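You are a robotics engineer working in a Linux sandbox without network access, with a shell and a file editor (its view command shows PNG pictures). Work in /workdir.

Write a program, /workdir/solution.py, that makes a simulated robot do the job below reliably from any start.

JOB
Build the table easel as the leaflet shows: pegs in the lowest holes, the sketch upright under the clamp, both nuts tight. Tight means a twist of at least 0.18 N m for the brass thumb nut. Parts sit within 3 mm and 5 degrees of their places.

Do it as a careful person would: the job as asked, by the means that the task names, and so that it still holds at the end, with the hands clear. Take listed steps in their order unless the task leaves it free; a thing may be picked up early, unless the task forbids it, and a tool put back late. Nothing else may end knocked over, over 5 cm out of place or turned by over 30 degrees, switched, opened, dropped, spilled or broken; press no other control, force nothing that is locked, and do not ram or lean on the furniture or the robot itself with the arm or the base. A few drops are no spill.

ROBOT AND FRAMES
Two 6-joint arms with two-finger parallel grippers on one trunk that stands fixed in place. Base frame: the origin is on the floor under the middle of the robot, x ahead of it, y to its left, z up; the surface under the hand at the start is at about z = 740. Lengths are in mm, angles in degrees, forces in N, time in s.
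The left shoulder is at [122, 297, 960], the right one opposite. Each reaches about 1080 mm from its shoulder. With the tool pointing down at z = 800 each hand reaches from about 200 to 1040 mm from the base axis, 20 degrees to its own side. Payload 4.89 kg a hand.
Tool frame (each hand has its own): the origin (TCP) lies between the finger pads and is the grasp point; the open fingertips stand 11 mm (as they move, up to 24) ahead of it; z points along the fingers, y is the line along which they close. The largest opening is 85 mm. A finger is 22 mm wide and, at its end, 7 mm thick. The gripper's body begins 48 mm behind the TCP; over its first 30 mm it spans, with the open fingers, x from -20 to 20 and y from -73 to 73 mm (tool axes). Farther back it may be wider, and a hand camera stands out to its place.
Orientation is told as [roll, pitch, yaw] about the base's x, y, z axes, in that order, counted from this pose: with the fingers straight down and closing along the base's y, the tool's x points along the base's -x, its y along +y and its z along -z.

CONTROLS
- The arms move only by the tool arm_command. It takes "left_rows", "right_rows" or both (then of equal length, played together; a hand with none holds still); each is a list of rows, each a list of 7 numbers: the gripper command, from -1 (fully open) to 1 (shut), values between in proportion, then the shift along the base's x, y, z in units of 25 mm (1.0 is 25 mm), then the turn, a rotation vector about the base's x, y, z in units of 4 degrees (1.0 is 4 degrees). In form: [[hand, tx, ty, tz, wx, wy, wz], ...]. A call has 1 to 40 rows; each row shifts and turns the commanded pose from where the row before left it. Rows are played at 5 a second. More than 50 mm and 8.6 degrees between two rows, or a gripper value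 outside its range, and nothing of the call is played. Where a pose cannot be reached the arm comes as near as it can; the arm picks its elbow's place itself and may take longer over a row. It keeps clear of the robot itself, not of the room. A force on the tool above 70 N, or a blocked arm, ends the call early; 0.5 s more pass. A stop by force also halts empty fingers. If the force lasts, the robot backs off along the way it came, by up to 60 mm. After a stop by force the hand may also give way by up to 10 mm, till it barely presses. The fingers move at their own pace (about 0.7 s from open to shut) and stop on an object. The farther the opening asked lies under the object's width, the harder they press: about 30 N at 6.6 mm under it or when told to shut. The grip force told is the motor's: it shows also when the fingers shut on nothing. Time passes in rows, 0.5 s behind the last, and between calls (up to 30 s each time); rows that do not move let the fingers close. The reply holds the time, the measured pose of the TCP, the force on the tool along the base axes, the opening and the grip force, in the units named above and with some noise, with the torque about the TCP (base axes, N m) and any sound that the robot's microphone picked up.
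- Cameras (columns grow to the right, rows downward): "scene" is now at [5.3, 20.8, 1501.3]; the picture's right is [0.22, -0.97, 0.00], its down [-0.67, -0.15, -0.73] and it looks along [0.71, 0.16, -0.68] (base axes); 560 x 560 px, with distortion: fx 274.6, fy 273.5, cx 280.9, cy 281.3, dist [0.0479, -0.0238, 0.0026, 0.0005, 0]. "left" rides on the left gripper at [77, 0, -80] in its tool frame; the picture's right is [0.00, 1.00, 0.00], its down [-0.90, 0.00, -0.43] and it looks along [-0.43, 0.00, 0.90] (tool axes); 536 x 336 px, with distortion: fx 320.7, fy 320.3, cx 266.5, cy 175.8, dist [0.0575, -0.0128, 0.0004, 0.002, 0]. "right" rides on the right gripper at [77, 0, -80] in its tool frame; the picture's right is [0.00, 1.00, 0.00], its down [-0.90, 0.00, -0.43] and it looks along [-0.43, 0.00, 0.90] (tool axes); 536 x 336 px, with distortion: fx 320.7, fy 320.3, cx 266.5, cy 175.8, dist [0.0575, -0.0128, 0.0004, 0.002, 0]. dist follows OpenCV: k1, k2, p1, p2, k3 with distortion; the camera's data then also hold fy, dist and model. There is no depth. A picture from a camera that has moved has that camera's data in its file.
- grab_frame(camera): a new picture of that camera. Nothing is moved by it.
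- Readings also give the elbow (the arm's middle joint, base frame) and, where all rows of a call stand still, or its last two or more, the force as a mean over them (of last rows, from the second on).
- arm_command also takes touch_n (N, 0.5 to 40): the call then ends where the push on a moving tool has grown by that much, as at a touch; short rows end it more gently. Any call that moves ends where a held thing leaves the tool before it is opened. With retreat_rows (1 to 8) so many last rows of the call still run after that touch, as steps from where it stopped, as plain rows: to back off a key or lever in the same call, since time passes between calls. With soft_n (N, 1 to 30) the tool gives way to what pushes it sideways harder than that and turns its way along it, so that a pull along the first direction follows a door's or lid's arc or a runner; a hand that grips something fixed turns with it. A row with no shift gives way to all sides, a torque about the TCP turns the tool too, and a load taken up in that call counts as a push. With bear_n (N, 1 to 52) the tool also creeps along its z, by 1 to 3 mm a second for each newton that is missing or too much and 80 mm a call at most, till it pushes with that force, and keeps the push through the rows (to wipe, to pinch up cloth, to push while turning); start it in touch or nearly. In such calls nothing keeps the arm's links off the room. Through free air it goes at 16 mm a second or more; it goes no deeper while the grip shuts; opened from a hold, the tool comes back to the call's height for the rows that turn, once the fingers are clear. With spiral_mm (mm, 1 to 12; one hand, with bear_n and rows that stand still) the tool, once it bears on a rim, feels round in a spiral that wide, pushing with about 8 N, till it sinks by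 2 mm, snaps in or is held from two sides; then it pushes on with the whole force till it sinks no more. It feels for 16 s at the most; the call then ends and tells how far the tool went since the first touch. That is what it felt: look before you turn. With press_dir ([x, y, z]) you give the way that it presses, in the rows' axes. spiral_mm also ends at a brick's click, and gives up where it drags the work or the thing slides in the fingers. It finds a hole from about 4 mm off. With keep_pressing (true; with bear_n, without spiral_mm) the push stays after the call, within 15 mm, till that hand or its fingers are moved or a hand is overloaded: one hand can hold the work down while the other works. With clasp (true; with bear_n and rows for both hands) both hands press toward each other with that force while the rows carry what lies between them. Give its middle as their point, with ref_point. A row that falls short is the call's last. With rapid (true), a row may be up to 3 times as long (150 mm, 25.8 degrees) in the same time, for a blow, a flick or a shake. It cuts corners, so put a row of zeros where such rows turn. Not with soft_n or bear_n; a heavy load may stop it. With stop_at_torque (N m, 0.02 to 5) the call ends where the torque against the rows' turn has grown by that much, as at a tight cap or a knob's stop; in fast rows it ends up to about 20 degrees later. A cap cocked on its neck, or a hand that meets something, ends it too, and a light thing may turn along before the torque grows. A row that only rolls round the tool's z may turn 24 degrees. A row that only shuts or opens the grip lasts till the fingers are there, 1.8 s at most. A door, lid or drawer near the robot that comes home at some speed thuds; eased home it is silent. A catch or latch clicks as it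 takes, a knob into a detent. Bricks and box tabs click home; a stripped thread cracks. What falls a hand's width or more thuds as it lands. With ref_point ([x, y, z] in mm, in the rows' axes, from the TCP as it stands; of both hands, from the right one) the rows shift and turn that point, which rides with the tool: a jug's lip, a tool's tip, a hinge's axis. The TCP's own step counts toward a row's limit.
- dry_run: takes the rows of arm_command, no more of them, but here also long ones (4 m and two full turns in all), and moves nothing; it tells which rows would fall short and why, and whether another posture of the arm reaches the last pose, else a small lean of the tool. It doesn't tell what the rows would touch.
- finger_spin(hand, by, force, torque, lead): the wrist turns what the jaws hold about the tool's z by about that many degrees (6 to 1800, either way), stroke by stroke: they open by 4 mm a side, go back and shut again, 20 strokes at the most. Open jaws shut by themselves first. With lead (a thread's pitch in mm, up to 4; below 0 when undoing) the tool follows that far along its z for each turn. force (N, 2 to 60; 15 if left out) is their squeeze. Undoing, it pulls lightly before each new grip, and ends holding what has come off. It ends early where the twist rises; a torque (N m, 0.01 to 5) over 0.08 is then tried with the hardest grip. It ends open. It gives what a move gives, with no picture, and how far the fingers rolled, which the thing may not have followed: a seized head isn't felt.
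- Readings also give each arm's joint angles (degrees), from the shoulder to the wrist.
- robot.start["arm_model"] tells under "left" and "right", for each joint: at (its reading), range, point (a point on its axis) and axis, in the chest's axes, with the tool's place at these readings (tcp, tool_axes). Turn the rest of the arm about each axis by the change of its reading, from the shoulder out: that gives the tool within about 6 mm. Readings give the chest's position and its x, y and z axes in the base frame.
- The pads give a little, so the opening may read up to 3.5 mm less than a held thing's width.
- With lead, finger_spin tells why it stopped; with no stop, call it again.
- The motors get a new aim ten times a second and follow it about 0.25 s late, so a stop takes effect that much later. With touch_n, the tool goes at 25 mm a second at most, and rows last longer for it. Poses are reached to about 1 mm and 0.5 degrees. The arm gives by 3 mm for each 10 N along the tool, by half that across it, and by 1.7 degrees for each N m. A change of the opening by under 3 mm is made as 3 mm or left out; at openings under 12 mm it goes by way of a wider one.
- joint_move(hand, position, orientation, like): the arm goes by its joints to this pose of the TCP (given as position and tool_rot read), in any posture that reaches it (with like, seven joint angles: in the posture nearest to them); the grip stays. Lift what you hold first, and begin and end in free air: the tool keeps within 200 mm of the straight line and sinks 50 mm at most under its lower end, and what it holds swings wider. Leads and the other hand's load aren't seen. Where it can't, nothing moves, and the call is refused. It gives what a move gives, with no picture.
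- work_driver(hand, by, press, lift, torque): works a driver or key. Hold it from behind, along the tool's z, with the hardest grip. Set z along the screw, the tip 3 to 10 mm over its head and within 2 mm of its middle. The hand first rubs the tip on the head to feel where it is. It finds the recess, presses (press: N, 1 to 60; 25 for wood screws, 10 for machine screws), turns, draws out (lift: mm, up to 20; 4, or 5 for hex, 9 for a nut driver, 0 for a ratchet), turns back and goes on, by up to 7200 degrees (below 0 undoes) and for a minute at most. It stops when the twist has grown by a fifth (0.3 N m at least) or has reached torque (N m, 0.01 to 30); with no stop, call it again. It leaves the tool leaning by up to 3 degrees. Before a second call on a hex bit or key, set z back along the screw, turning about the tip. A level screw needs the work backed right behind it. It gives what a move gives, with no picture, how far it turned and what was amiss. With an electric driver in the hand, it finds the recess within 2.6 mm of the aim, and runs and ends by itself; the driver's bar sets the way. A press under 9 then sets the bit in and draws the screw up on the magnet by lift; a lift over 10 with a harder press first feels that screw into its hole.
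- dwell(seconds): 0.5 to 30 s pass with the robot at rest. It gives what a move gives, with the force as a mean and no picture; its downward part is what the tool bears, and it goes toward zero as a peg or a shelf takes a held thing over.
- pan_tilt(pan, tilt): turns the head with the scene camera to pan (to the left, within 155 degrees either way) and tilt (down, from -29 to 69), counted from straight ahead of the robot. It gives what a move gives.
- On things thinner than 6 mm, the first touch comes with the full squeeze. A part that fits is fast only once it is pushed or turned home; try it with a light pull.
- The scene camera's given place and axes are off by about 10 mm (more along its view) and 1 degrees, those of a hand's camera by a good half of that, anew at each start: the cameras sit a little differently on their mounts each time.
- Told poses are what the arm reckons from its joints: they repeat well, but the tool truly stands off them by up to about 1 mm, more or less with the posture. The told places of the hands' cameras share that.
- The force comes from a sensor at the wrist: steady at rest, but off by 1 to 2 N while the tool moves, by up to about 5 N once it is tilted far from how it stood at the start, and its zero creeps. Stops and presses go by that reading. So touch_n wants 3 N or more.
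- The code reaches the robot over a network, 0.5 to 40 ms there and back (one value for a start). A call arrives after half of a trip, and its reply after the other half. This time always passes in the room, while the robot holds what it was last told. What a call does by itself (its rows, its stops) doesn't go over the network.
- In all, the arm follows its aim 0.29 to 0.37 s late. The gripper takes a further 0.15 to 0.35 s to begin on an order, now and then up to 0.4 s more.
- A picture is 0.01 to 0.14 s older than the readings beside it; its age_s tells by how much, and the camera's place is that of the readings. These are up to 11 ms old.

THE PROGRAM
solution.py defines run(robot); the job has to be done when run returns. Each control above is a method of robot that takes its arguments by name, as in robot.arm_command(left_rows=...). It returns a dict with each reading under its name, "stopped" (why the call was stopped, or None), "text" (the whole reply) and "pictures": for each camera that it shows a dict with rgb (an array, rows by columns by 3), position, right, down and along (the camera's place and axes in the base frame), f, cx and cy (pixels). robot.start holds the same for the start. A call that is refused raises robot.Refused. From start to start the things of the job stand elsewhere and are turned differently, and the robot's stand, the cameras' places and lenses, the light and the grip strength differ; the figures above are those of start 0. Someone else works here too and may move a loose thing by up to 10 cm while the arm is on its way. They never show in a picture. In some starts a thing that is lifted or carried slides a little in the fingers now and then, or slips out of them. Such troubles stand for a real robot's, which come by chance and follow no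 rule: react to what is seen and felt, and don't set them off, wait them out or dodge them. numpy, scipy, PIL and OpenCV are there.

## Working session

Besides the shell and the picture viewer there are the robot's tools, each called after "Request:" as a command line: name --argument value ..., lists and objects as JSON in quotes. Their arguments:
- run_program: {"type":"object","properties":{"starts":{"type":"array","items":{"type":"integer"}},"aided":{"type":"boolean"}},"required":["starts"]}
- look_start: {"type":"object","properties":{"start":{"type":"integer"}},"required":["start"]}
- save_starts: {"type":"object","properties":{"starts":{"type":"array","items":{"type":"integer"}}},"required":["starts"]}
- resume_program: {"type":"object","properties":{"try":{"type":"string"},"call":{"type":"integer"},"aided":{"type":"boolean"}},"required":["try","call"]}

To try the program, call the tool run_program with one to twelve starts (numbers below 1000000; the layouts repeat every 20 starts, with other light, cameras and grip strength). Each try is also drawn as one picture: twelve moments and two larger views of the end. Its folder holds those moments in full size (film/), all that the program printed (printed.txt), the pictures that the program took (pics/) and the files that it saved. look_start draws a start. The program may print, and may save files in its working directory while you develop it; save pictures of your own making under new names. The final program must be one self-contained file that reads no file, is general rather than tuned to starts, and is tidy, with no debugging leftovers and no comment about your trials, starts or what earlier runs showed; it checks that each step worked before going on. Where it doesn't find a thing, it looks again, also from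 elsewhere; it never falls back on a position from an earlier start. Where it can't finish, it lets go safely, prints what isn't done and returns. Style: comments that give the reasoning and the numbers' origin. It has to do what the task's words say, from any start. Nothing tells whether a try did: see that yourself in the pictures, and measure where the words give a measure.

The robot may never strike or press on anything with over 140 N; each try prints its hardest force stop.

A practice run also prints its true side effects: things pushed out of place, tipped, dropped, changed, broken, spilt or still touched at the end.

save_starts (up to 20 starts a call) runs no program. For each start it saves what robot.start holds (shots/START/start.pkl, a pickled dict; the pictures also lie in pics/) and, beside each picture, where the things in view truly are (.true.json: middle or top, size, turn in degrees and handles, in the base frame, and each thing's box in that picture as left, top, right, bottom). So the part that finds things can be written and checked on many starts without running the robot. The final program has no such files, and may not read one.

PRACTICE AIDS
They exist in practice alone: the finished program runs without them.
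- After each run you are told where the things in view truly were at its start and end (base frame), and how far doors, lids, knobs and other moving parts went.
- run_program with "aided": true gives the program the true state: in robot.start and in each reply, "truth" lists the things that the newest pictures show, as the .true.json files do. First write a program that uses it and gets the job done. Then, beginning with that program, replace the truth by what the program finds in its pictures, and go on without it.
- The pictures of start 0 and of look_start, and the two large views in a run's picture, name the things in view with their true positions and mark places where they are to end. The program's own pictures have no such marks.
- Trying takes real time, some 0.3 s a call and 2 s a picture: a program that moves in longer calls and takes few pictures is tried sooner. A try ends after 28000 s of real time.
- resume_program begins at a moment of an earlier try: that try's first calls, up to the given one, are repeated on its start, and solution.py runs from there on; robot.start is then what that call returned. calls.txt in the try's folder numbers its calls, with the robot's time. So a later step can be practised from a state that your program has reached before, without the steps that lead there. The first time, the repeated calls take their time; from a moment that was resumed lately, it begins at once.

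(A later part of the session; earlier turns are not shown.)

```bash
    self.width=self.grip.width if self.load else self.opening
    self.robot.rows+=len(poses)
Arm.play=play; Arm.look=lambda s:None
def jaws(self,o):
    self.opening=o; self.width=o or self.robot.w
Arm.jaws=jaws
class Sim(Job):
    def sight(s,arm,thing): pass
    def in_hand(s,arm,v): return 1
    def take(s,thing,hold):
        hold.arm.robot.w=hold.grip.width; s.note+=' %s:%s%.0f'%(thing.kind[:3],hold.arm.side[0].upper(),hold.merit); Job.take(s,thing,hold)
    def set_down(s,arm,spot):
        t=arm.load; Job.set_down(s,arm,spot); t.pose=spot; s.note+='>(%d,%d)'%tuple(spot[:2,3])
    def seat(s,arm,turned,place):
        t=arm.load; f=FITTINGS[t.kind]; goal=s.base.pose@turned
        s.travel(arm,goal@shift(0,0,f.entry+30)@inv(t.held)); arm.line(goal@shift(0,0,f.stop)@inv(t.held)); s.let_go(arm,arm.aim@shift(0,0,-50)); t.place=turned; t.pose=goal
V='-v' in sys.argv
if not V: g['log']=lambda *a:None
for s in [int(a) for a in sys.argv[1:] if a!='-v']:
    t0=time.time(); r=FakeRobot(s); r.rows=0; W=Sim(r); W.note=''; lay=pickle.load(open(f'lay{s}.pkl','rb')); W.top=lay['top']
    W.things=[Thing(k,T) for k,T in lay['things'] if k not in('nut','washer')]; W.base=W.things[0]; W.base.place=shift(); W.table=W.base.pose[2,3]
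    B=[t for t in W.things if t.kind=='block'][0]
    if B.pose[1,0]>0: B.pose=B.pose@rz(180)
    W.things+=[Thing(k,B.pose@T) for k in('nut','washer') for T in SEATS[k]]
    for t in W.things:
        low=t.outline()[:,2].min()-W.table
        if abs(low)<4: t.pose=moved(t.pose,(0,0,-low))
    try:
        W.place_base(); W.note+=' base(%d,%d,%d)'%(*W.base.pose[:2,3],heading(W.base.pose[:3,0])+90)
        for k,p in STEPS: W.build(k,p)
    except Trouble as e: W.note+='  !!!! '+str(e)
    print(s,W.note,'rows',r.rows,'%.0fs'%(time.time()-t0),flush=True)
EOF
(python3 t_plan.py 0 1 2 3 4 5 6 7 8 9 > /tmp/a.txt 2>&1 & python3 t_plan.py 14 10 11 12 13 15 16 17 18 19 > /tmp/b.txt 2>&1; wait); cat /tmp/a.txt /tmp/b.txt
```

```text
0  bas:L0>(660,110) base(660,110,-10) upr:L-0 upr:L-3 peg:R-1 peg:R-2 cla:L0>(548,421) cla:R-8>(598,-351) cla:R0>(771,-361)  !!!! no hand can bring a ledge to its place rows 650 61s
1  upr:L-2>(690,200) peg:R0>(629,-210) bas:L-2>(680,0) base(680,0,0) upr:L-2 upr:L0 peg:R-3 peg:R-2 cla:L0>(668,298) cla:L0>(721,518) cla:L0>(651,301)  !!!! no hand can bring a ledge to its place rows 702 69s
2  cup:R-1>(599,-269) peg:R0>(600,-359) bas:R-2>(630,-40) base(630,-40,0) upr:L-1 upr:L0 peg:R-3 peg:R-2 cla:L0>(608,239) cla:L0>(608,479) cla:L0>(608,239)  !!!! no hand can bring a ledge to its place rows 698 109s
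3  bas:L0>(600,0) base(600,0,0) upr:L-1 upr:L0 peg:L-2 peg:R-2 cla:L0>(608,270) cla:L0>(608,510) cla:L0>(608,270)  !!!! no hand can bring a ledge to its place rows 573 62s
4  cup:R-2>(660,-360) bas:L-4>(680,50) base(680,50,0) upr:L-0 upr:L0 peg:R-3 peg:L-8 cla:L-4>(651,330) cla:L0>(719,501) cla:L0>(668,329)  !!!! no hand can bring a ledge to its place rows 698 34s
5  led:L-4>(698,450) bas:L-4>(600,120) base(600,120,0) upr:L-6 upr:L0 peg:R-2 peg:R-2 cla:L0>(608,421) cla:L-2>(788,241) cla:L-2>(608,421)  !!!! no hand can bring a ledge to its place rows 592 48s
6  cup:R-0>(600,-480) bas:L-2>(630,0) base(630,0,0) upr:L-1 upr:L0 peg:R-3 peg:R-2 cla:L-5>(608,269) cla:L0>(608,509) cla:L0>(608,269)  !!!! no hand can bring a ledge to its place rows 656 44s
7  base(676,-16,24) upr:L-1 upr:L-2 peg:R-11 peg:R-11 cla:L0>(548,240) cla:L0>(599,458) cla:L0>(531,269)  !!!! no hand can bring a ledge to its place rows 506 63s
8  bas:R0>(630,-50) base(630,-50,0) upr:L-1 upr:L-1 peg:L-3 peg:R-2 cla:L0>(608,297) cla:L0>(602,488) cla:L0>(602,278)  !!!! no hand can bring a ledge to its place rows 581 71s
9  bas:L0>(640,120) base(640,120,0) upr:L0 upr:L-1 peg:R-2 peg:R-2 cla:L0>(608,421) cla:L0>(698,511) cla:L0>(608,421)  !!!! no hand can bring a ledge to its place rows 526 8s
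14  base(650,87,-2) upr:L-2 upr:L-3 peg:R-2 peg:R-2 cla:L0>(601,548) cla:L0>(681,361) cla:L0>(598,531)  !!!! no hand can bring a ledge to its place rows 517 103s
10  cup:R0>(600,-359) peg:L0>(600,240) bas:R-5>(600,30) base(600,30,0) upr:L-5 upr:L-19>(599,290) upr:L-1 peg:L-2 peg:R-2 cla:L0>(608,331) cla:L0>(788,271) cla:L0>(608,331)  !!!! no hand can bring a ledge to its place rows 736 72s
11  upr:L-9>(628,380) cup:R-1>(569,-300) bas:L-5>(600,70) base(600,70,0) upr:L0 upr:L0 peg:R-2 peg:R-2 cla:L0>(608,360) cla:L0>(629,548) cla:L0>(591,359)  !!!! no hand can bring a ledge to its place rows 715 61s
12  bas:L-0>(660,-10) base(660,-10,-20) upr:L-1 upr:L-3 peg:R-0 peg:R-1 cla:L0>(518,239) cla:L0>(600,518) cla:L0>(501,270)  !!!! no hand can bring a ledge to its place rows 539 89s
13  base(718,49,-2) upr:L-0 upr:L-1 peg:R-2  !!!! no hand can bring a peg to its place rows 209 2s
15  base(674,117,18) upr:L0 upr:L-0 peg:L-3 peg:L-6 cla:L0>(591,390) cla:L-7>(591,-359) cla:R0>(711,-359)  !!!! no hand can bring a ledge to its place rows 529 45s
16  bas:L0>(550,100) base(550,100,-10) upr:L-1 upr:L-1 peg:R-0 peg:R-2 cla:L-2>(606,474) cla:L-12>(600,-398) cla:R0>(600,-518)  !!!! no hand can bring a ledge to its place rows 600 44s
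17  bas:R0>(650,-40) base(650,-40,20) upr:L-1 upr:L0 peg:L-3 peg:L-5 cla:L0>(608,242) cla:L0>(634,428) cla:L0>(591,244)  !!!! no hand can bring a ledge to its place rows 490 20s
18  bas:L0>(680,50) base(680,50,0) upr:L-0 upr:L0 peg:L-2 peg:L-4 cla:L0>(599,278) cla:L0>(591,449) cla:L0>(600,261)  !!!! no hand can bring a ledge to its place rows 545 34s
19  base(618,76,6) upr:L0 upr:L-1 peg:L-1 peg:R-3 cla:L0>(578,360) cla:R-6>(599,-321) cla:R0>(599,-441)  !!!! no hand can bring a ledge to its place rows 558 51s
```

```bash
cd /workdir/dev && python3 - <<'EOF'
s=open('p8_hands.py').read()
s=s.replace("rz(90 + 90 * side * np.sign(lean))","rz(90 - 90 * side * np.sign(lean))")
open('p8_hands.py','w').write(s)
s=open('p9_job.py').read()
s=s.replace('''            neighbours = [t for thing in self.loose(kind) for t in self.loose()
''','''            neighbours = [t for thing in self.loose(kind) if not self.holds(thing, thing.pose) for t in self.loose()
''')
open('p9_job.py','w').write(s)
EOF
export OMP_NUM_THREADS=1 OPENBLAS_NUM_THREADS=1; (python3 t_plan.py 0 1 2 3 4 5 6 7 8 9 > /tmp/a.txt 2>&1 & python3 t_plan.py 14 10 11 12 13 15 16 17 18 19 > /tmp/b.txt 2>&1; wait); cat /tmp/a.txt /tmp/b.txt
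```

```text
0  bas:L0>(660,110) base(660,110,-10) upr:L-0 upr:L-3 peg:R-1 peg:R-2 led:L0 can:R-3 cla:L-0 rai:L-1 was:L-8 was:L-7 nut:L-8 nut:L-6 cup:L0 rows 996 8s
1  upr:L-2>(690,200) peg:R0>(629,-210) bas:L-2>(680,0) base(680,0,0) upr:L-2 upr:L0 peg:R-3 peg:R-2 led:L0 can:R-5 cla:L-3 rai:L-8 was:R-8 was:R-16>(629,270) was:L-14 nut:R-11 nut:R-8>(629,-209) nut:L-5 cup:R0 rows 1356 15s
2  cup:R-1>(599,-269) peg:R0>(600,-359) bas:R-2>(630,-40) base(630,-40,0) upr:L-1 upr:L0 peg:R-3 peg:R-2 led:L0 can:R-1 cla:L-3 rai:L-3 was:R-5 was:R-8 nut:R-7 nut:R-10 cup:R0 rows 1081 8s
3  bas:L0>(600,0) base(600,0,0) upr:L-1 upr:L0 peg:L-2 peg:R-2 led:L-4 can:R0 cla:L0 rai:L-0 was:R-5 was:R-8 nut:R-16>(600,-389) nut:R0 nut:R-16>(600,-389) nut:R-3 cup:R0 rows 1100 10s
4  cup:R-2>(660,-360) bas:L-4>(680,50) base(680,50,0) upr:L-0 upr:L0 peg:R-3 peg:L-8 led:L-10>(698,357) led:L0 can:R-3 cla:L-2 rai:L-6  !!!! no hand can bring a washer to its place rows 844 31s
5  led:L-9>(698,450) bas:L-4>(600,120) base(600,120,0) upr:L-6 upr:L0 peg:R-2 peg:R-2 led:L0 can:R-3 cla:L0 rai:L0 was:L-6 was:L-6 nut:L-8 nut:L-9  !!!! no hand can bring a cup to its place rows 936 8s
6  cup:R-0>(600,-480) bas:L-2>(630,0) base(630,0,0) upr:L-1 upr:L0 peg:R-3 peg:R-2 led:L0 can:R0 cla:L-5 rai:L-2 was:R-5 was:R-17>(599,299) was:L-11 nut:R0 nut:R-14>(599,239) nut:L0 cup:R0 rows 1311 15s
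7  base(676,-16,24) upr:L-1 upr:L-2 peg:R-11 peg:R-11 led:L0 can:R-1 cla:L-2 rai:L-2  !!!! no hand can bring a washer to its place rows 621 75s
8  bas:R0>(630,-50) base(630,-50,0) upr:L-1 upr:L-1 peg:L-3 peg:R-2 led:R-8 can:R0 cla:L-3 rai:L-3 was:R-5 was:R-7 nut:R-5 nut:R-7 cup:R-0 rows 970 7s
9  bas:L0>(640,120) base(640,120,0) upr:L0 upr:L-1 peg:R-2 peg:R-2 led:L-12>(608,417) led:L0 can:R-6 cla:L0 rai:L0 was:L-6 was:L-8 nut:L-8 nut:L-8 cup:R-0 rows 1020 9s
14  base(650,87,-2) upr:L-2 upr:L-3 peg:R-2 peg:R-2 led:L0 can:R-3 cla:L0 rai:L-0 was:L-9 was:L-8 nut:L-9 nut:R-1>(600,-149) nut:L-2 cup:L0 rows 1051 10s
10  cup:R0>(600,-359) peg:L0>(600,240) bas:R-5>(600,30) base(600,30,0) upr:L-5 upr:L-19>(599,290) upr:L-1 peg:L-2 peg:R-2 led:L0 can:R-0 cla:L0 rai:L0 was:R-5 was:R-11>(569,-269) was:L-14 nut:R-4 nut:R-4>(569,-299) nut:L-4 cup:R0 rows 1345 12s
11  upr:L-9>(628,380) cup:R-1>(569,-300) bas:L-5>(600,70) base(600,70,0) upr:L0 upr:L0 peg:R-2 peg:R-2 led:L0 can:R-1 cla:L0 rai:L0 was:R-5 was:R-11>(570,-209) was:L-13 nut:R-8 nut:R-7>(540,-209) nut:L-2 cup:R0 rows 1316 13s
12  bas:L-0>(660,-10) base(660,-10,-20) upr:L-1 upr:L-3 peg:R-0 peg:R-1 led:L-1 can:R0 cla:L-6 rai:L-6 was:R-5  !!!! no hand can bring a washer to its place rows 697 40s
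13  base(718,49,-2) upr:L-0 upr:L-1 peg:R-2  !!!! no hand can bring a peg to its place rows 209 2s
15  base(674,117,18) upr:L0 upr:L-0 peg:L-3 peg:L-6 led:L0 can:L-5 cla:L0 rai:L-7 was:L-8 was:L-6 nut:L-11 nut:L-10 cup:R-0 rows 921 9s
16  bas:L0>(550,100) base(550,100,-10) upr:L-1 upr:L-1 peg:R-0 peg:R-2 led:L-4 can:R-3 cla:L-2 rai:L0 was:R-5 was:L-7 nut:R-5 nut:R-5>(510,-360) nut:L-6 cup:R-0 rows 1088 18s
17  bas:R0>(650,-40) base(650,-40,20) upr:L-1 upr:L0 peg:L-3 peg:L-5 led:L-0 can:R0 cla:L-2 rai:L-2 was:R-7 was:R-15>(599,179) was:L-11 nut:R-5 nut:R-12>(599,239) nut:L0 cup:R0 rows 1168 21s
18  bas:L0>(680,50) base(680,50,0) upr:L-0 upr:L0 peg:L-2 peg:L-4 led:L0 can:R-3 cla:L-2 rai:L-2  !!!! no hand can bring a washer to its place rows 650 63s
19  base(618,76,6) upr:L0 upr:L-1 peg:L-1 peg:R-3 led:L0 can:R-2 cla:L0 rai:L0 was:L-6 was:L-7 nut:L-6 nut:L-6 cup:R0 rows 911 8s
```

```bash
cd /workdir/dev && cat > t_reach.py <<'EOF'
from offline import *
g=load('x_dev.py'); globals().update(g)
W=Job(FakeRobot(0)); L,R=W.arms
print(R.range, R.at); print(R.points); print(R.axes)
G=grips('nut')[0].tool
for yaw in (0,-20,20,-45,-90,180):
  print('yaw',yaw)
  for x in range(520,721,40):
    row=''
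    for y in range(-160,161,80):
        B=shift(x,y,740)@rz(yaw-90); c=''
        for side in (1,-1):
            T=B@FEET@shift(side*SPAN,0,249+12)@G; p=R.posture(T)
            c+=' %3s'%('-' if p is None else '%d'%(p[0][2]))
        row+=' |'+c
    print(x,row)
EOF
python3 t_reach.py
```

```text
[[-170.  170.]
 [ -95.  112.]
 [   2.  164.]
 [ -66.  273.]
 [-170.  170.]
 [-175.  175.]] [ 24.17  25.11  80.85 105.93  89.99  24.17]
[[  60.1 -419.9  959.9]
 [   3.6 -294.   959.9]
 [ 221.8 -339.7 1344.7]
 [ 565.6 -185.4 1237. ]
 [ 513.6  -69.5 1237. ]
 [ 604.8  -28.5 1137. ]]
[[ 0.    0.    1.  ]
 [-0.41  0.91  0.  ]
 [-0.41  0.91  0.  ]
 [ 0.41 -0.91  0.  ]
 [-0.91 -0.41  0.  ]
 [-0.    0.   -1.  ]]
yaw 0
520  |  85  76 |  80  67 |  72  56 |  62  39 |  48   -
560  |  78  69 |  72  59 |  64  47 |  54  26 |  38   -
600  |  71  61 |  64  50 |  56  35 |  43   - |  23   -
640  |  62  51 |  55  39 |  45  16 |  30   - |   -   -
680  |  52  39 |  44  22 |  32   - |   -   - |   -   -
720  |  39  20 |  29   - |   -   - |   -   - |   -   -
yaw -20
520  |  92  78 |  87  70 |  81  60 |  72  46 |  61  23
560  |  85  70 |  80  62 |  74  51 |  65  35 |  53   -
600  |  78  62 |  73  53 |  66  41 |  57  18 |  43   -
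640  |  70  52 |  65  42 |  58  26 |  47   - |  30   -
680  |  61  40 |  56  27 |  47   - |  34   - |   -   -
720  |  51  23 |  44   - |  34   - |  12   - |   -   -
yaw 20
520  |  80  77 |  73  67 |  64  54 |  52  36 |  33   -
560  |  73  70 |  66  60 |  56  46 |  42  22 |  16   -
600  |  65  62 |  57  51 |  46  34 |  28   - |   -   -
640  |  55  53 |  47  40 |  33  16 |   -   - |   -   -
680  |  44  42 |  33  25 |   9   - |   -   - |   -   -
720  |  28  27 |   4   - |   -   - |   -   - |   -   -
yaw -45
520  | 100  83 |  97  77 |  91  69 |  84  59 |  74  43
560  |  95  76 |  91  70 |  85  61 |  78  50 |  68  31
600  |  88  68 |  84  62 |  79  52 |  71  39 |  60   9
640  |  81  59 |  77  52 |  71  41 |  63  22 |  52   -
680  |  74  49 |  70  40 |  63  25 |  54   - |  41   -
720  |  65  35 |  61  22 |  54   - |  43   - |  26   -
yaw -90
520  | 114  99 | 110  95 | 105  89 |  97  81 |  87  71
560  | 109  92 | 105  88 | 100  83 |  92  75 |  83  64
600  | 104  86 | 100  82 |  95  76 |  87  67 |  77  56
640  |  99  79 |  95  74 |  89  68 |  81  59 |  71  47
680  |  92  71 |  88  66 |  83  59 |  75  49 |  64  34
720  |  86  62 |  82  57 |  76  49 |  67  37 |  56  14
yaw 180
520  | 110 119 | 102 113 |  92 106 |  79  97 |  64  86
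560  | 106 115 |  98 109 |  87 102 |  75  93 |  60  82
600  | 101 110 |  93 105 |  83  97 |  70  88 |  54  77
640  |  96 105 |  88 100 |  77  92 |  64  83 |  47  71
680  |  91 100 |  82  94 |  72  87 |  58  77 |  39  65
720  |  85  94 |  76  88 |  65  81 |  50  71 |  27  58
```

```bash
cd /workdir/dev && python3 - <<'EOF'
s=open('p6_room.py').read()
a=s.index('    def obstacles('); b=s.index('    def room_along(')
s=s[:a]+'''    def obstacles(self, arm, but=(), other_at=None):
        """All that is in an arm's way, with the other arm where it is, or at the given poses."""
        solids = self.solids([arm.load, *but])
        other = self.other(arm)
        for pose in other_at or [other.pose]:
            posture = other.posture(pose)
            if posture:
                balls = other.balls(pose, other.width, posture[1])
                solids += [(shift(*b[:3]), np.full(3, b[3])) for b in balls if b[3] > 7.5]
        return Obstacles(solids, self.table)

'''+s[b:]
open('p6_room.py','w').write(s)
s=open('p8_hands.py').read()
s=s.replace("[thing, *but], parked=True)","[thing, *but], [self.other(arm).rest])")
s=s.replace('''        "washer": [(shift(0, 0, -2), 21, 0, 0, 0), (shift(0, 0, 0), 21, 0, 0, 5)],
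''','''        # Leaning, the pads take the washer near their lower corners.
        "washer": [(shift(0, 0, -2.5), 21, 0, 0, 0), (shift(5, 0, -4), 21, 22, 0, 1), (shift(-5, 0, -4), 21, -22, 0, 3),
                   (shift(0, 0, 0), 21, 0, 0, 8)],
''')
open('p8_hands.py','w').write(s)
s=open('p9_job.py').read()
s=s.replace("for z in ((\"washer\", 0), (\"nut\", 2)) for side in (1, -1)]","XX").replace('''(("washer", 0), ("nut", 2)) for side in (1, -1)]''','''(("washer", 0), ("nut", 2)) for side in (-1, 1)]''')
s=s.replace('Fitting(10, 3.5, 4,','Fitting(10, 4.5, 4,')
a=s.index('    # -- The base ---')
s=s[:a]+'''    # -- Planning -----------------------------------------------------------
    def seatings(self, thing, place):
        """The arms and grips that can seat a thing, each with its best turn of the place."""
        fitting = FITTINGS[thing.kind]
        found = {}
        for arm in self.arms:
            obstacles = self.obstacles(arm, [thing], [self.other(arm).rest])

            def merit(goal, grip):
                way_in = [goal @ shift(0, 0, h) @ grip.tool for h in np.linspace(fitting.entry + 30, fitting.stop, 5)]
                # A peg is seen best, and the hand is highest, with the camera straight above it.
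                if way_in[0][2, 2] > -0.3 or (thing.kind == "peg" and abs(way_in[0][2, 1]) > 0.2):
                    return -np.inf
                room = self.room_along(arm, way_in, obstacles, grip.width, close=True, enough=ENOUGH)
                if room >= ENOUGH:
                    way_out = [way_in[-1] @ shift(0, 0, -d) for d in (0, 20, RETREAT)]
                    room = min(room, self.room_along(arm, way_out, obstacles, grip.width + 12, close=True))
                return min(room, AMPLE) - AMPLE + self.ease(arm, way_in[0]) if room >= ENOUGH else -np.inf

            known = {}      # many pairs of grip and turn put the tool in the same pose
            for grip, way in itertools.product((g for g in grips(thing.kind) if g.builds), likenesses(thing.kind)):
                key = ((way @ grip.tool).round(3) + 0).tobytes()
                if key not in known:
                    known[key] = merit(self.base.pose @ place @ way, grip)
                if known[key] - grip.cost > found.get((arm, grip), [-np.inf])[0]:
                    found[arm, grip] = Hold(known[key] - grip.cost, arm, grip, None, place @ way)
        return list(found.values())

    def best_way(self, kind, place):
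        """The holds that can seat a part of that kind; and the best of them that can also
        take one where it lies, or None, with that part."""
        if not self.loose(kind):
            raise Trouble("no %s is in sight" % kind)
        among = self.seatings(self.loose(kind)[0], place)
        options = [(hold, thing) for thing in self.loose(kind) for hold in self.holds(thing, thing.pose, among)]
        return among, *max(options, key=lambda option: option[0].merit, default=(None, self.loose(kind)[0]))

    def rehearse(self, base_pose, skip=()):
        """Go through the steps in thought, with the base at that pose. Yields for each the
        room as it will then be and the result of best_way. The skipped things are left out."""
        stage = copy.copy(self)
        stage.base = Thing("base", base_pose)
        stage.things = [stage.base] + [t for t in self.things if t is not self.base and t not in skip]
        for kind, place in STEPS:
            if stage.loose(kind):
                among, hold, thing = stage.best_way(kind, place)
                yield stage, among, hold, thing
                stage.things.remove(thing)
            stage.things.append(Thing(kind, base_pose @ place))
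            stage.things[-1].place = place

    def base_spot(self):
        """Where to build: facing the robot and about 600 mm ahead, as the arms hardly reach
        the nuts beyond 700. Costs are in mm from there. Parts in the way can be laid aside;
        the block, the canvas and the leaflet stay where they are."""
        others = [(t, t.footprint()) for t in self.things if t is not self.base]
        wishes = [(shift(x, y, self.table) @ rz(yaw - 90), 0) for x in range(540, 730, 10)
                  for y in range(-160, 170, 10) for yaw in range(-30, 31, 10)] + [(self.base.pose, -60)]
        options = []
        for pose, cost in wishes:
            x, y, askew = pose[0, 3], pose[1, 3], abs(wrap(heading(pose[:3, 0]) + 90))
            cost += 0.5 * abs(x - 600) + 2 * max(x - 680, 0) + 0.2 * abs(y) + 0.5 * askew + 5 * max(askew - 30, 0)
            patch = Thing("base", pose).footprint(0 if pose is self.base.pose else 15)
            in_way = [t for t, other in others if overlap(patch, other)]
            if inset(self.top, cv2.boxPoints(patch)).min() > 0 and all(t.kind in LIGHT for t in in_way):
                options.append((cost + 40 * len(in_way), pose, in_way))
        best, tried = (np.inf, None, None), []
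        for cost, pose, in_way in sorted(options, key=lambda option: option[0]):
            if cost >= best[0] or len(tried) == 14:
                break
            if all(distance + 2 * angle > 45 for distance, angle in (gap(pose, other) for other in tried)):
                tried.append(pose)
                for _, among, hold, thing in self.rehearse(pose, in_way):
                    # A washer laid on the bare table is hard to take up again.
                    cost += 4 * max(-hold.merit - 6, 0) if hold else 50 if among and thing.kind != "washer" else 250
                    if cost >= best[0]:
                        break
                log("  spot", pose[:2, 3], round(heading(pose[:3, 0]) + 90), len(in_way), cost, thing.kind)  #DEV
                best = min(best, (cost, pose, in_way), key=lambda option: option[0])
        if best[1] is None:
            raise Trouble("there is no room for the base")
        return best[1:]

    def place_base(self):
        pose, in_way = self.base_spot()
        for thing in in_way:
            if not self.shift_to(thing, self.free_spots(thing, [Thing("base", pose).footprint(40)])):
                raise Trouble("the %s cannot be laid aside" % thing.kind)
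        if pose is not self.base.pose and not self.shift_to(self.base, [pose]):
            raise Trouble("the base cannot be moved")

    def prepare(self):
        """Move what the growing easel would bar from the hands, while it can still be had."""
        for stage, among, hold, thing in self.rehearse(self.base.pose):
            if hold is None and not stage.holds(thing, thing.pose):
                self.shift_to(thing, self.free_spots(thing, [self.base.footprint(40)]),
                              lambda spot: stage.holds(thing, spot, among))

    # -- Building -----------------------------------------------------------
    def build(self, kind, place):
        """Fetch a part and seat it. One that no grip takes straight there is first laid
        down where one does, or freed of a neighbour."""
        keep_off = [self.base.footprint(40)]
        for _ in range(3):
            among, hold, thing = self.best_way(kind, place)
            if hold:
                self.take(thing, hold)
                return self.seat(hold.arm, hold.place)
            if not among:
                break
            if any(self.shift_to(thing, self.free_spots(thing, keep_off), lambda spot: self.holds(thing, spot, among))
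                   for thing in self.loose(kind)):
                continue
            neighbours = [t for thing in self.loose(kind) if not self.holds(thing, thing.pose) for t in self.loose()
                          if t is not thing and t.kind in LIGHT and self.holds(thing, thing.pose, but=[t])]
            if not any(self.shift_to(t, self.free_spots(t, keep_off + [t.footprint(30)])) for t in neighbours):
                break
        raise Trouble("no hand can bring a %s to its place" % kind)

    def brace(self, arm, busy):
        """Press the base down while the other hand goes through the busy poses: a peg takes
        about as much force as makes the base slide. Pressing near the front edge also keeps
        it from tipping back."""
        obstacles = self.obstacles(arm, [self.base], busy)
        with_base = self.obstacles(arm, (), busy)
        options = []
        for x, y, out, lean, roll in itertools.product((-1, 1), (-62, -35, -10), (0, 35, -35), (20, 35, 50), range(0, 360, 45)):
            point = self.base.pose @ shift(108 * x, y, 18)
            touch = point @ rz(90 - 90 * x + out) @ ry(lean) @ rz(roll) @ shift(0, 0, 24) @ DOWN
            poses = [moved(touch, (0, 0, dz)) for dz in (14, 50)]
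            room = self.room_along(arm, poses, obstacles, 0, enough=10)
            if room >= 10 and self.room_along(arm, poses, with_base, 0) > 4:
                options.append((min(room, 25) - lean / 5 + self.ease(arm, touch), touch))
        arm.opening = 0
        for _, touch in sorted(options, key=lambda option: -option[0])[:8]:
            poses = self.route(arm, moved(touch, (0, 0, 50)))
            if poses is not None:
                log("  brace", _, apply(inv(self.base.pose), touch[:3, 3]), touch[:3, 2])  #DEV
                if arm.play(poses):
                    break
                arm.way_out = arm.aim
                arm.line(moved(touch, (0, 0, 14)))
                arm.play([arm.aim] * 12, bear_n=30, press_dir=[0, 0, -1], keep_pressing=True)
                log("  braced", arm.pose[:3, 3] - touch[:3, 3], arm.force, extra(arm))  #DEV
                return
        raise Trouble("the free hand cannot hold the base")

    def line_up(self, arm, place):
        """Measure the load and its mates in one picture, so that the camera's own errors
        cancel, and return the pose that the load is to end in."""
        thing, fitting = arm.load, FITTINGS[arm.load.kind]
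        view = arm.look()
        self.in_hand(arm, view)
        easel = self.built()
        move, edges = fit([view], easel, self.base.pose, ON_TABLE, self.solids(easel))
        log("  easel", untwist(inv(self.base.pose) @ move @ self.base.pose), edges)  #DEV
        if edges < 0.4:
            shot("lost", view, easel + [thing])  #DEV
            raise Trouble("the easel is not where it was")
        self.move_easel(move)
        goal = self.base.pose @ place
        mates = self.built(fitting.mates)
        if thing.kind in ("peg", "washer", "nut"):
            mates.remove(max(self.built(["upright"]), key=lambda t: gap(t.pose, goal)[0]))
        mouth = goal @ shift(0, 0, fitting.entry)
        move, edges = fit([view], mates, mouth, (2, 2, 1, 0.4, 0.4, 0.4), self.solids(mates), (6, 3, 2.5))
        log("  mates", untwist(inv(mouth) @ move @ mouth), edges)  #DEV
        shot("line_" + thing.kind, view, [Thing(t.kind, move @ t.pose) for t in mates] + [Thing(thing.kind, arm.pose @ thing.held)], self.solids(mates + [thing]))  #DEV
        return move @ goal

    def press(self, arm, goal, fitting):
        """Go along the goal's z in short steps until the push is reached, giving way to
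        side forces. Returns how far the load then is from its place."""
        idle, twist0 = arm.force, arm.torque
        for _ in range(60):
            left = (inv(goal) @ arm.pose @ arm.load.held)[2, 3]
            force = (arm.force - idle) @ goal[:3, :3]
            log("    ", untwist(inv(goal) @ arm.pose @ arm.load.held), force, (arm.torque - twist0) @ goal[:3, :3], arm.width, extra(arm))  #DEV
            if force[2] > fitting.push or left < (fitting.stop or -5):
                break
            step = 12 if 18 < left < fitting.entry - 36 else 2.5
            # The arm bends by 0.15 mm a newton sideways; under 1.5 N the reading is noise.
            give = np.where(np.abs(force[:2]) > 1.5, 0.15 * force[:2], 0)
            if arm.line(moved(arm.aim, goal[:3, :3] @ [*give, -step]), 4, rest=3, touch_n=fitting.push + 6):
                log("    stopped", arm.reply["stopped"], arm.force)  #DEV
                break
        return (inv(goal) @ arm.pose @ arm.load.held)[2, 3]

    def seat(self, arm, place):
        thing, fitting = arm.load, FITTINGS[arm.load.kind]
        helper = self.other(arm)

        def tool(height):
            return goal @ shift(0, 0, height) @ inv(thing.held)

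        goal = self.base.pose @ place
        self.travel(arm, tool(fitting.entry + 30))
        if thing.kind == "peg":
            self.brace(helper, [tool(fitting.entry + 30), tool(0), tool(0) @ shift(0, 0, -RETREAT)])
        goal = self.line_up(arm, place)
        arm.way_out = tool(fitting.entry + 30)
        arm.line(tool(fitting.entry + 5), 8)
        goal = self.line_up(arm, place)
        arm.settle(tool(fitting.entry + 2))
        left = self.press(arm, goal, fitting)
        if thing.kind == "nut":
            self.screw(arm)
        elif left > fitting.stop + 2.5:
            raise Trouble("the %s sticks %.0f mm short of its place" % (thing.kind, left))
        else:
            arm.line(moved(arm.pose, goal[:3, 2] * 0.5))
        self.let_go(arm, arm.pose @ shift(0, 0, -RETREAT))
        thing.place, thing.pose = place, self.base.pose @ place
        if helper.way_out is not None:
            helper.line(helper.way_out)
            helper.way_out = None
        view = arm.look()
        others = [t for t in self.built() if t is not thing]
        move, edges = fit([view], others, self.base.pose, ON_TABLE, self.solids(others))
        log("  easel", untwist(inv(self.base.pose) @ move @ self.base.pose), edges)  #DEV
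        self.move_easel(move)
        move, edges = fit([view], [thing], thing.pose, (2, 2, 4, 1, 1, 1), self.solids([thing]))
        log("  result", untwist(inv(thing.pose) @ move @ thing.pose), edges)  #DEV
        shot("done_" + thing.kind, view, others + [Thing(thing.kind, move @ thing.pose)])  #DEV

    def screw(self, arm):
        for _ in range(4):
            top = arm.pose
            arm.read(arm.robot.finger_spin(hand=arm.side, by=1800, force=20, torque=0.28, lead=1.0))
            arm.aim = arm.pose
            log("    spin", untwist(inv(top) @ arm.pose), arm.width, arm.force, arm.torque, arm.reply["stopped"], extra(arm))  #DEV
            if arm.reply["stopped"]:
                break
'''
s=s.replace("MOVABLE = list(COUNTS)\n",'''MOVABLE = list(COUNTS)
LIGHT = ("upright", "peg", "ledge", "clamp", "rail", "cup")     # these may be laid aside
RETREAT = 45.0      # how far the hand backs straight off a seated part
''')
open('p9_job.py','w').write(s)
s=open('p8_hands.py').read()
s=s.replace('"merit arm grip opening")','"merit arm grip opening place")').replace("Hold(-g.cost, arm, g, None)","Hold(-g.cost, arm, g, None, None)")
s=s.replace("found.append(Hold(hold.merit + merit - AMPLE, arm, hold.grip, min(width, hold.opening or 85)))","found.append(hold._replace(merit=hold.merit + merit - AMPLE, opening=min(width, hold.opening or 85)))")
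open('p8_hands.py','w').write(s)
s=open('t_plan.py').read()
s=s.replace("def seat(s,arm,turned,place):","def seat(s,arm,turned):").replace("@inv(t.held)); arm.line(goal","@inv(t.held))\n        if t.kind=='peg': h=s.other(arm); s.brace(h,[goal@shift(0,0,d)@inv(t.held) for d in (46,0)]); h.line(h.way_out)\n        arm.line(goal")
s=s.replace("        for k,p in STEPS","        W.prepare(); W.note+=' |'\n        for k,p in STEPS").replace("DEV['shots']=False","DEV['shots']=False; g['extra']=lambda a:''")
open('t_plan.py','w').write(s)
EOF
export OMP_NUM_THREADS=1 OPENBLAS_NUM_THREADS=1; (python3 t_plan.py 0 1 2 3 4 5 6 7 8 9 > /tmp/a.txt 2>&1 & python3 t_plan.py 14 10 11 12 13 15 16 17 18 19 > /tmp/b.txt 2>&1; wait); cat /tmp/a.txt /tmp/b.txt
```

```text
0  bas:L0>(650,110) base(650,110,-20) | upr:L-0 upr:L-3 peg:R-1 peg:R-2 led:L0 can:R-3 cla:L0 rai:L-0 was:L-6 was:R-6 nut:L-6 nut:R-5 cup:L0 rows 1113 15s
1  upr:L-2>(690,200) peg:R0>(629,-210) bas:L-2>(680,0) base(680,0,0) | upr:L-2 upr:L0 peg:R-3 peg:R-2 led:L0  !!!! no free way for the right arm rows 590 16s
2  peg:L-0>(600,120) peg:R0>(599,-300) bas:R-2>(630,-90) base(630,-90,0) | upr:L-2 upr:L-0 peg:L-2 peg:R-2 led:L0 can:R-1 cla:L-4 rai:L-4 was:R-5 was:R-5 nut:R-7 nut:R-7 cup:L-2 rows 1249 18s
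3  bas:L0>(600,0) base(600,0,0) | upr:L-1 upr:L0 peg:L-2 peg:R-2  !!!! no free way for the left arm rows 323 35s
4  led:L-3>(818,477) upr:R-22>(878,-319) cup:R-2>(660,-420) bas:L-4>(680,150) base(680,150,0) | upr:L0 upr:R-10 peg:R-2 peg:L-7>(629,-239) peg:R-3 led:L-6 can:R-7 cla:L0 rai:L-4 was:L-7 was:L-9 nut:L-19>(659,359) nut:L0 nut:L-20>(659,359) nut:L-2 cup:R-1 rows 1779 43s
5  led:L-9>(698,450) bas:L-4>(600,120) base(600,120,0) cup:R-1>(630,-299) | upr:L-6 upr:L0 peg:R-2 peg:R-2 led:L0  !!!! no free way for the right arm rows 584 17s
6  cup:R-0>(600,-480) peg:R-1>(660,150) bas:L-3>(630,-50) base(630,-50,0) | upr:L-1 upr:L0 peg:L-2 peg:R-2  !!!! no free way for the left arm rows 476 22s
7  bas:R0>(600,-50) base(600,-50,0) | upr:L-2 upr:L-2 peg:L-3 peg:R-2 led:L0  !!!! no free way for the right arm rows 489 15s
8  bas:R0>(630,-50) base(630,-50,0) | upr:L-1 upr:L-1 peg:L-3 peg:R-2  !!!! no free way for the left arm rows 336 8s
9  bas:L0>(620,140) base(620,140,-20) | upr:L0 upr:L-1 peg:R-2 peg:R-3 led:L-12>(592,445) led:L-0 can:R-6 cla:L0 rai:L0 was:L-8 was:R-6 nut:L-8 nut:R-7 cup:L-0 rows 1156 28s
14  bas:L0>(600,0) base(600,0,0) | upr:L-3 upr:L-3 peg:R-2 peg:R-2 led:L0  !!!! no free way for the right arm rows 459 14s
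10  cup:R0>(570,-149) peg:R-1>(570,-269) bas:R-6>(600,80) base(600,80,0) | upr:L-4 upr:L-19>(599,290) upr:L-1 peg:R-2 peg:R-2 led:L0  !!!! no free way for the right arm rows 612 28s
11  upr:L-9>(628,380) cup:R-1>(569,-300) bas:L-5>(600,70) base(600,70,0) | upr:L0 upr:L0 peg:R-2 peg:R-2 led:L0  !!!! no free way for the right arm rows 603 18s
12  bas:R-0>(640,-60) base(640,-60,-20) | upr:L-1 upr:L-3 peg:R0 peg:R-0 led:L-0 can:R0 cla:R-4 rai:L-7 was:R-6 was:R-5 nut:R-7 nut:R-5 cup:R-1 rows 1075 21s
13  cup:R0>(600,-389) bas:L0>(630,30) base(630,30,0) | upr:L-0 upr:L-1 peg:R-2 peg:L-6 led:L0 can:R-1 cla:L-0 rai:L-1 was:R-8 was:R-5 nut:R-12>(600,240) nut:L0 nut:R-2 cup:R0 rows 1232 27s
15  bas:L0>(600,100) base(600,100,0) | upr:L0 upr:L-0 peg:R-2 peg:L-7 led:L0 can:R-2 cla:L0 rai:L-2 was:L-8 was:R-6 nut:L-8 nut:R-8 cup:R-0 rows 1085 23s
16  bas:L0>(550,100) base(550,100,-10) | upr:L-1 upr:L-1 peg:R-0 peg:R-2 led:L-4  !!!! no free way for the right arm rows 437 13s
17  upr:L-0>(607,171) bas:R0>(600,-20) base(600,-20,0) | upr:L-1 upr:L0 peg:R-3 peg:R-2 led:L-0  !!!! no free way for the right arm rows 528 13s
18  peg:R-0>(599,-150) bas:L0>(600,50) base(600,50,0) | upr:L-0 upr:L0 peg:L-2 peg:R-2  !!!! no free way for the left arm rows 415 29s
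19  base(618,76,6) | upr:L0 upr:L-1 peg:L-1 peg:R-3  !!!! no free way for the left arm rows 252 9s
```

```bash
cd /workdir/dev && python3 - <<'EOF'
s=open('p6_room.py').read()
a=s.index('class Obstacles:'); b=s.index('class Room:')
s=s[:a]+'''class Obstacles:
    """Boxes, balls and the table top, for measuring how near an arm comes to them."""

    def __init__(self, solids, balls, table):
        solids = solids + [(shift(0, 0, table - 100), np.array([2000.0, 2000.0, 100.0]))]
        back = np.array([inv(pose) for pose, _ in solids])
        self.axes, self.origins = back[:, :3, :3].reshape(-1, 3).T, back[:, :3, 3].ravel()
        self.half = np.ravel([half for _, half in solids])
        self.balls = np.reshape(balls, (-1, 4))

    def gaps(self, balls):
        out = (np.abs(balls[:, :3] @ self.axes + self.origins) - self.half).reshape(len(balls), -1, 3)
        to_boxes = np.sqrt((np.maximum(out, 0) ** 2).sum(2).min(1))
        to_balls = (cdist(balls[:, :3], self.balls[:, :3]) - self.balls[:, 3]).min(1, initial=np.inf)
        return np.minimum(to_boxes, to_balls) - balls[:, 3]


'''+s[b:]
a=s.index('        solids = self.solids([arm.load, *but])'); b=s.index('    def room_along(')
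s=s[:a]+'''        other, balls = self.other(arm), []
        for pose in other_at or [other.pose]:
            posture = other.posture(pose)
            if posture:     # with 6 mm for the doubt in the arms' model
                balls += [b + [0, 0, 0, 6] for b in other.balls(pose, other.width, posture[1]) if b[3] > 7.5]
        return Obstacles(self.solids([arm.load, *but]), balls, self.table)

'''+s[b:]
s=s.replace('''            return [moved(T, (0, 0, dz)) for dz in (0, 60, 130, 210, 300) if dz == 0 or T[2, 3] + dz < self.table + 520]
''','''            return [T, T @ shift(0, 0, -70)] + [moved(T, (0, 0, dz)) for dz in (60, 130, 210, 300) if T[2, 3] + dz < self.table + 520]
''')
open('p6_room.py','w').write(s)
s=open('p1_geometry.py').read()
s=s.replace("from scipy.spatial.transform","from scipy.spatial.distance import cdist\nfrom scipy.spatial.transform")
open('p1_geometry.py','w').write(s)
s=open('p9_job.py').read()
s=s.replace("            helper.way_out = None\n","            helper.way_out = None\n            self.park(helper)\n")
open('p9_job.py','w').write(s)
s=open('t_plan.py').read()
s=s.replace("t.place=turned; t.pose=goal","t.place=turned; t.pose=goal; s.park(s.other(arm))")
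open('t_plan.py','w').write(s)
EOF
export OMP_NUM_THREADS=1 OPENBLAS_NUM_THREADS=1; (python3 t_plan.py 0 1 2 3 4 5 6 7 8 9 > /tmp/a.txt 2>&1 & python3 t_plan.py 14 10 11 12 13 15 16 17 18 19 > /tmp/b.txt 2>&1; wait); cat /tmp/a.txt /tmp/b.txt
```

```text
0  bas:L0>(650,110) base(650,110,-20) | upr:L-0 upr:L-3 peg:R-1 peg:R-2 led:L0 can:R-3 cla:L0 rai:L-0 was:L-6 was:R-6 nut:L-6 nut:R-5 cup:L0 rows 1161 15s
1  upr:L-2>(690,200) peg:R0>(629,-210) bas:L-2>(680,0) base(680,0,0) | upr:L-2 upr:L0 peg:R-3 peg:R-2 led:L0 can:R-5 cla:L-3 rai:L-8 was:R-9 was:R-7 nut:R-8>(629,-209) nut:L-5 nut:R-11 cup:R0 rows 1331 21s
2  peg:L-0>(600,120) peg:R0>(599,-300) bas:R-2>(630,-90) base(630,-90,0) | upr:L-2 upr:L-0 peg:L-2 peg:R-2 led:L0 can:R-1 cla:L-4 rai:L-4 was:R-5 was:R-5 nut:R-7 nut:R-7 cup:L-2 rows 1257 20s
3  bas:L0>(600,0) base(600,0,0) | upr:L-1 upr:L0 peg:L-2 peg:R-2 led:L-4 can:R0 cla:L0 rai:L-0 was:L-6 was:R-5 nut:R-16>(600,-389) nut:R-3 nut:R-16>(600,-389) nut:R0 cup:R0 rows 1267 43s
4  led:L-3>(818,477) upr:R-22>(878,-319) cup:R-2>(660,-420) bas:L-4>(680,150) base(680,150,0) | upr:L0 upr:R-10 peg:R-2 peg:L-7>(629,-239) peg:R-3 led:L-6 can:R-7 cla:L0 rai:L-4 was:L-7 was:L-9 nut:L-19>(659,359) nut:L0 nut:L-20>(659,359) nut:L-2 cup:R-1 rows 1759 41s
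5  led:L-9>(698,450) bas:L-4>(600,120) base(600,120,0) cup:R-1>(630,-299) | upr:L-6 upr:L0 peg:R-2 peg:R-2 led:L0 can:R-3 cla:L0 rai:L0 was:L-5 was:L-6 nut:L-8 nut:L-9 cup:R-0 rows 1230 23s
6  cup:R-0>(600,-480) peg:R-1>(660,150) bas:L-3>(630,-50) base(630,-50,0) | upr:L-1 upr:L0 peg:L-2 peg:R-2 led:L0 can:R0 cla:L-5 rai:L-3 was:R-7 was:R-5 nut:R-2 nut:R0 cup:R0 rows 1270 29s
7  bas:R0>(600,-50) base(600,-50,0) | upr:L-2 upr:L-2 peg:L-3 peg:R-2 led:L0 can:R0 cla:L-2 rai:L-2 was:R-5 was:R-5 nut:R-6 nut:R-5 cup:R0 rows 1117 20s
8  bas:R0>(630,-50) base(630,-50,0) | upr:L-1 upr:L-1 peg:L-3 peg:R-2 led:R-8 can:R0 cla:L-3 rai:L-3 was:R-7 was:R-5 nut:R-7 nut:R-5 cup:R-0 rows 1089 17s
9  bas:L0>(620,140) base(620,140,-20) | upr:L0 upr:L-1 peg:R-2 peg:R-3 led:L-12>(592,445) led:L-0 can:R-6 cla:L0 rai:L0 was:L-8 was:R-6 nut:L-8 nut:R-7 cup:L-0 rows 1178 28s
14  bas:L0>(600,0) base(600,0,0) | upr:L-3 upr:L-3 peg:R-2 peg:R-2 led:L0 can:R0 cla:L0 rai:L-0 was:L-7 was:R-5 nut:R-4 nut:R-1 cup:R-0 rows 1086 21s
10  cup:R0>(570,-149) peg:R-1>(570,-269) bas:R-6>(600,80) base(600,80,0) | upr:L-4 upr:L-19>(599,290) upr:L-1 peg:R-2 peg:R-2 led:L0 can:R-1 cla:L0 rai:L0 was:R-9 was:R-5 nut:L-9 nut:R-5 cup:R0 rows 1273 32s
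11  upr:L-9>(628,380) cup:R-1>(569,-300) bas:L-5>(600,70) base(600,70,0) | upr:L0 upr:L0 peg:R-2 peg:R-2 led:L0 can:R-1 cla:L0 rai:L0 was:L-8 was:R-5 nut:L-10 nut:R-8 cup:R0 rows 1265 22s
12  bas:R-0>(640,-60) base(640,-60,-20) | upr:L-1 upr:L-3 peg:R0 peg:R-0 led:L-0 can:R0 cla:R-4 rai:L-7 was:R-6 was:R-5 nut:R-7 nut:R-5 cup:R-1 rows 1088 22s
13  cup:R0>(600,-389) bas:L0>(630,30) base(630,30,0) | upr:L-0 upr:L-1 peg:R-2 peg:L-6 led:L0 can:R-1 cla:L-0 rai:L-1 was:R-8 was:R-5 nut:R-12>(600,240) nut:L0 nut:R-2 cup:R0 rows 1225 24s
15  bas:L0>(600,100) base(600,100,0) | upr:L0 upr:L-0 peg:R-2 peg:L-7 led:L0 can:R-2 cla:L0 rai:L-2 was:L-8 was:R-6 nut:L-8 nut:R-8 cup:R-0 rows 1083 22s
16  bas:L0>(550,100) base(550,100,-10) | upr:L-1 upr:L-1 peg:R-0 peg:R-2 led:L-4 can:R-3 cla:L-2 rai:L0 was:L-7 was:R-5 nut:L-9 nut:R-5 cup:R-0 rows 1087 20s
17  upr:L-0>(607,171) bas:R0>(600,-20) base(600,-20,0) | upr:L-1 upr:L0 peg:R-3 peg:R-2 led:L-0 can:R0 cla:L-0 rai:L-1 was:R-6 was:R-5 nut:R-5 nut:R-3 cup:R0 rows 1208 18s
18  peg:R-0>(599,-150) bas:L0>(600,50) base(600,50,0) | upr:L-0 upr:L0 peg:L-2 peg:R-2 led:L0 can:R-0 cla:L0 rai:L0 was:R-8 was:R-5 nut:L-13 nut:R-4 cup:R0 rows 1188 34s
19  base(618,76,6) | upr:L0 upr:L-1 peg:L-1 peg:R-3 led:L0 can:R-2 cla:L0 rai:L0 was:L-6 was:L-6 nut:L-6 nut:L-6 cup:R0 rows 1039 17s
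```

```bash
cd /workdir/dev && cat >> p9_job.py <<'EOF'

    # -- After a mishap -----------------------------------------------------
    def clear_hands(self):
        """Back out of close quarters, and put down what a hand still holds."""
        for arm in self.arms:
            if arm.load and arm.width < arm.grip.width - 3.5:
                self.things.remove(arm.load)
                arm.load = None
            if arm.way_out is not None:
                if not arm.load and arm.squeeze > 10 and arm.width > 1:
                    arm.jaws(arm.width + 12)
                arm.line(arm.way_out, 8)
                arm.way_out = None
        for arm in self.arms:
            if arm.load:
                self.park(self.other(arm))
                self.put_away(arm)

    def put_away(self, arm):
        raise Trouble("put away")


def run(robot):
    job = Job(robot)
    tasks = [("setting the base", job.place_base), ("measuring", job.measure), ("making room", job.prepare)]
    tasks += [("fitting the " + kind, functools.partial(job.build, kind, place)) for kind, place in STEPS]
    troubles, unsure = 0, True
    DEV["W"], total = job, len(tasks)  #DEV
    if RESUME: del tasks[:restore(job, pickle.loads(base64.b64decode(RESUME)))]; unsure = False  #DEV
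    while tasks and troubles < 12:
        try:
            if unsure:
                job.clear_hands()
                job.survey(troubles)
                unsure = False
                checkpoint(job, total - len(tasks))  #DEV
            tasks[0][1]()
            del tasks[0]
            checkpoint(job, total - len(tasks))  #DEV
            if total - len(tasks) >= STOP: return  #DEV
        except (Trouble, robot.Refused) as trouble:
            print("While %s: %s." % (tasks[0][0], trouble))
            log("TROUBLE", [extra(a) for a in job.arms])  #DEV
            if STRICT: return  #DEV
            troubles, unsure = troubles + 1, True
    for arm in job.arms:
        job.park(arm)
EOF
cat > build.py <<'EOF'
# build.py [final] [strict] [stop=N] [resume=TRY:STEP] [extra files]
import sys,glob,pickle,base64
src=''.join(open(p).read() for p in sorted(glob.glob('/workdir/dev/p[0-9]*_*.py')))
args=sys.argv[1:]; kv=dict(a.split('=') for a in args if '=' in a)
if 'final' in args: src=''.join(l for l in src.splitlines(True) if not l.rstrip().endswith('#DEV'))
else:
    res=None
    if 'resume' in kv:
        t,k=kv['resume'].split(':'); raw=open(f'/workdir/runs/{t}/state_{int(k):02d}.pkl','rb').read(); res=base64.b64encode(raw).decode()
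        tm=pickle.loads(raw)['time']; calls=[l.split() for l in open(f'/workdir/runs/{t}/calls.txt')]
        print('resume at call',[c for c in calls if abs(float(c[1])-tm)<.16],tm)
    src+='\n\n'+open('/workdir/dev/x_dev.py').read()+f'\nSTRICT={"strict" in args}\nSTOP={kv.get("stop",99)}\nRESUME={res!r}\n'
    for e in args:
        if e.endswith('.py'): src+='\n\n'+open('/workdir/dev/'+e).read()
open('/workdir/solution.py','w').write(src)
print(len(src.splitlines()),'lines')
EOF
python3 build.py strict
```

```text
1738 lines
```

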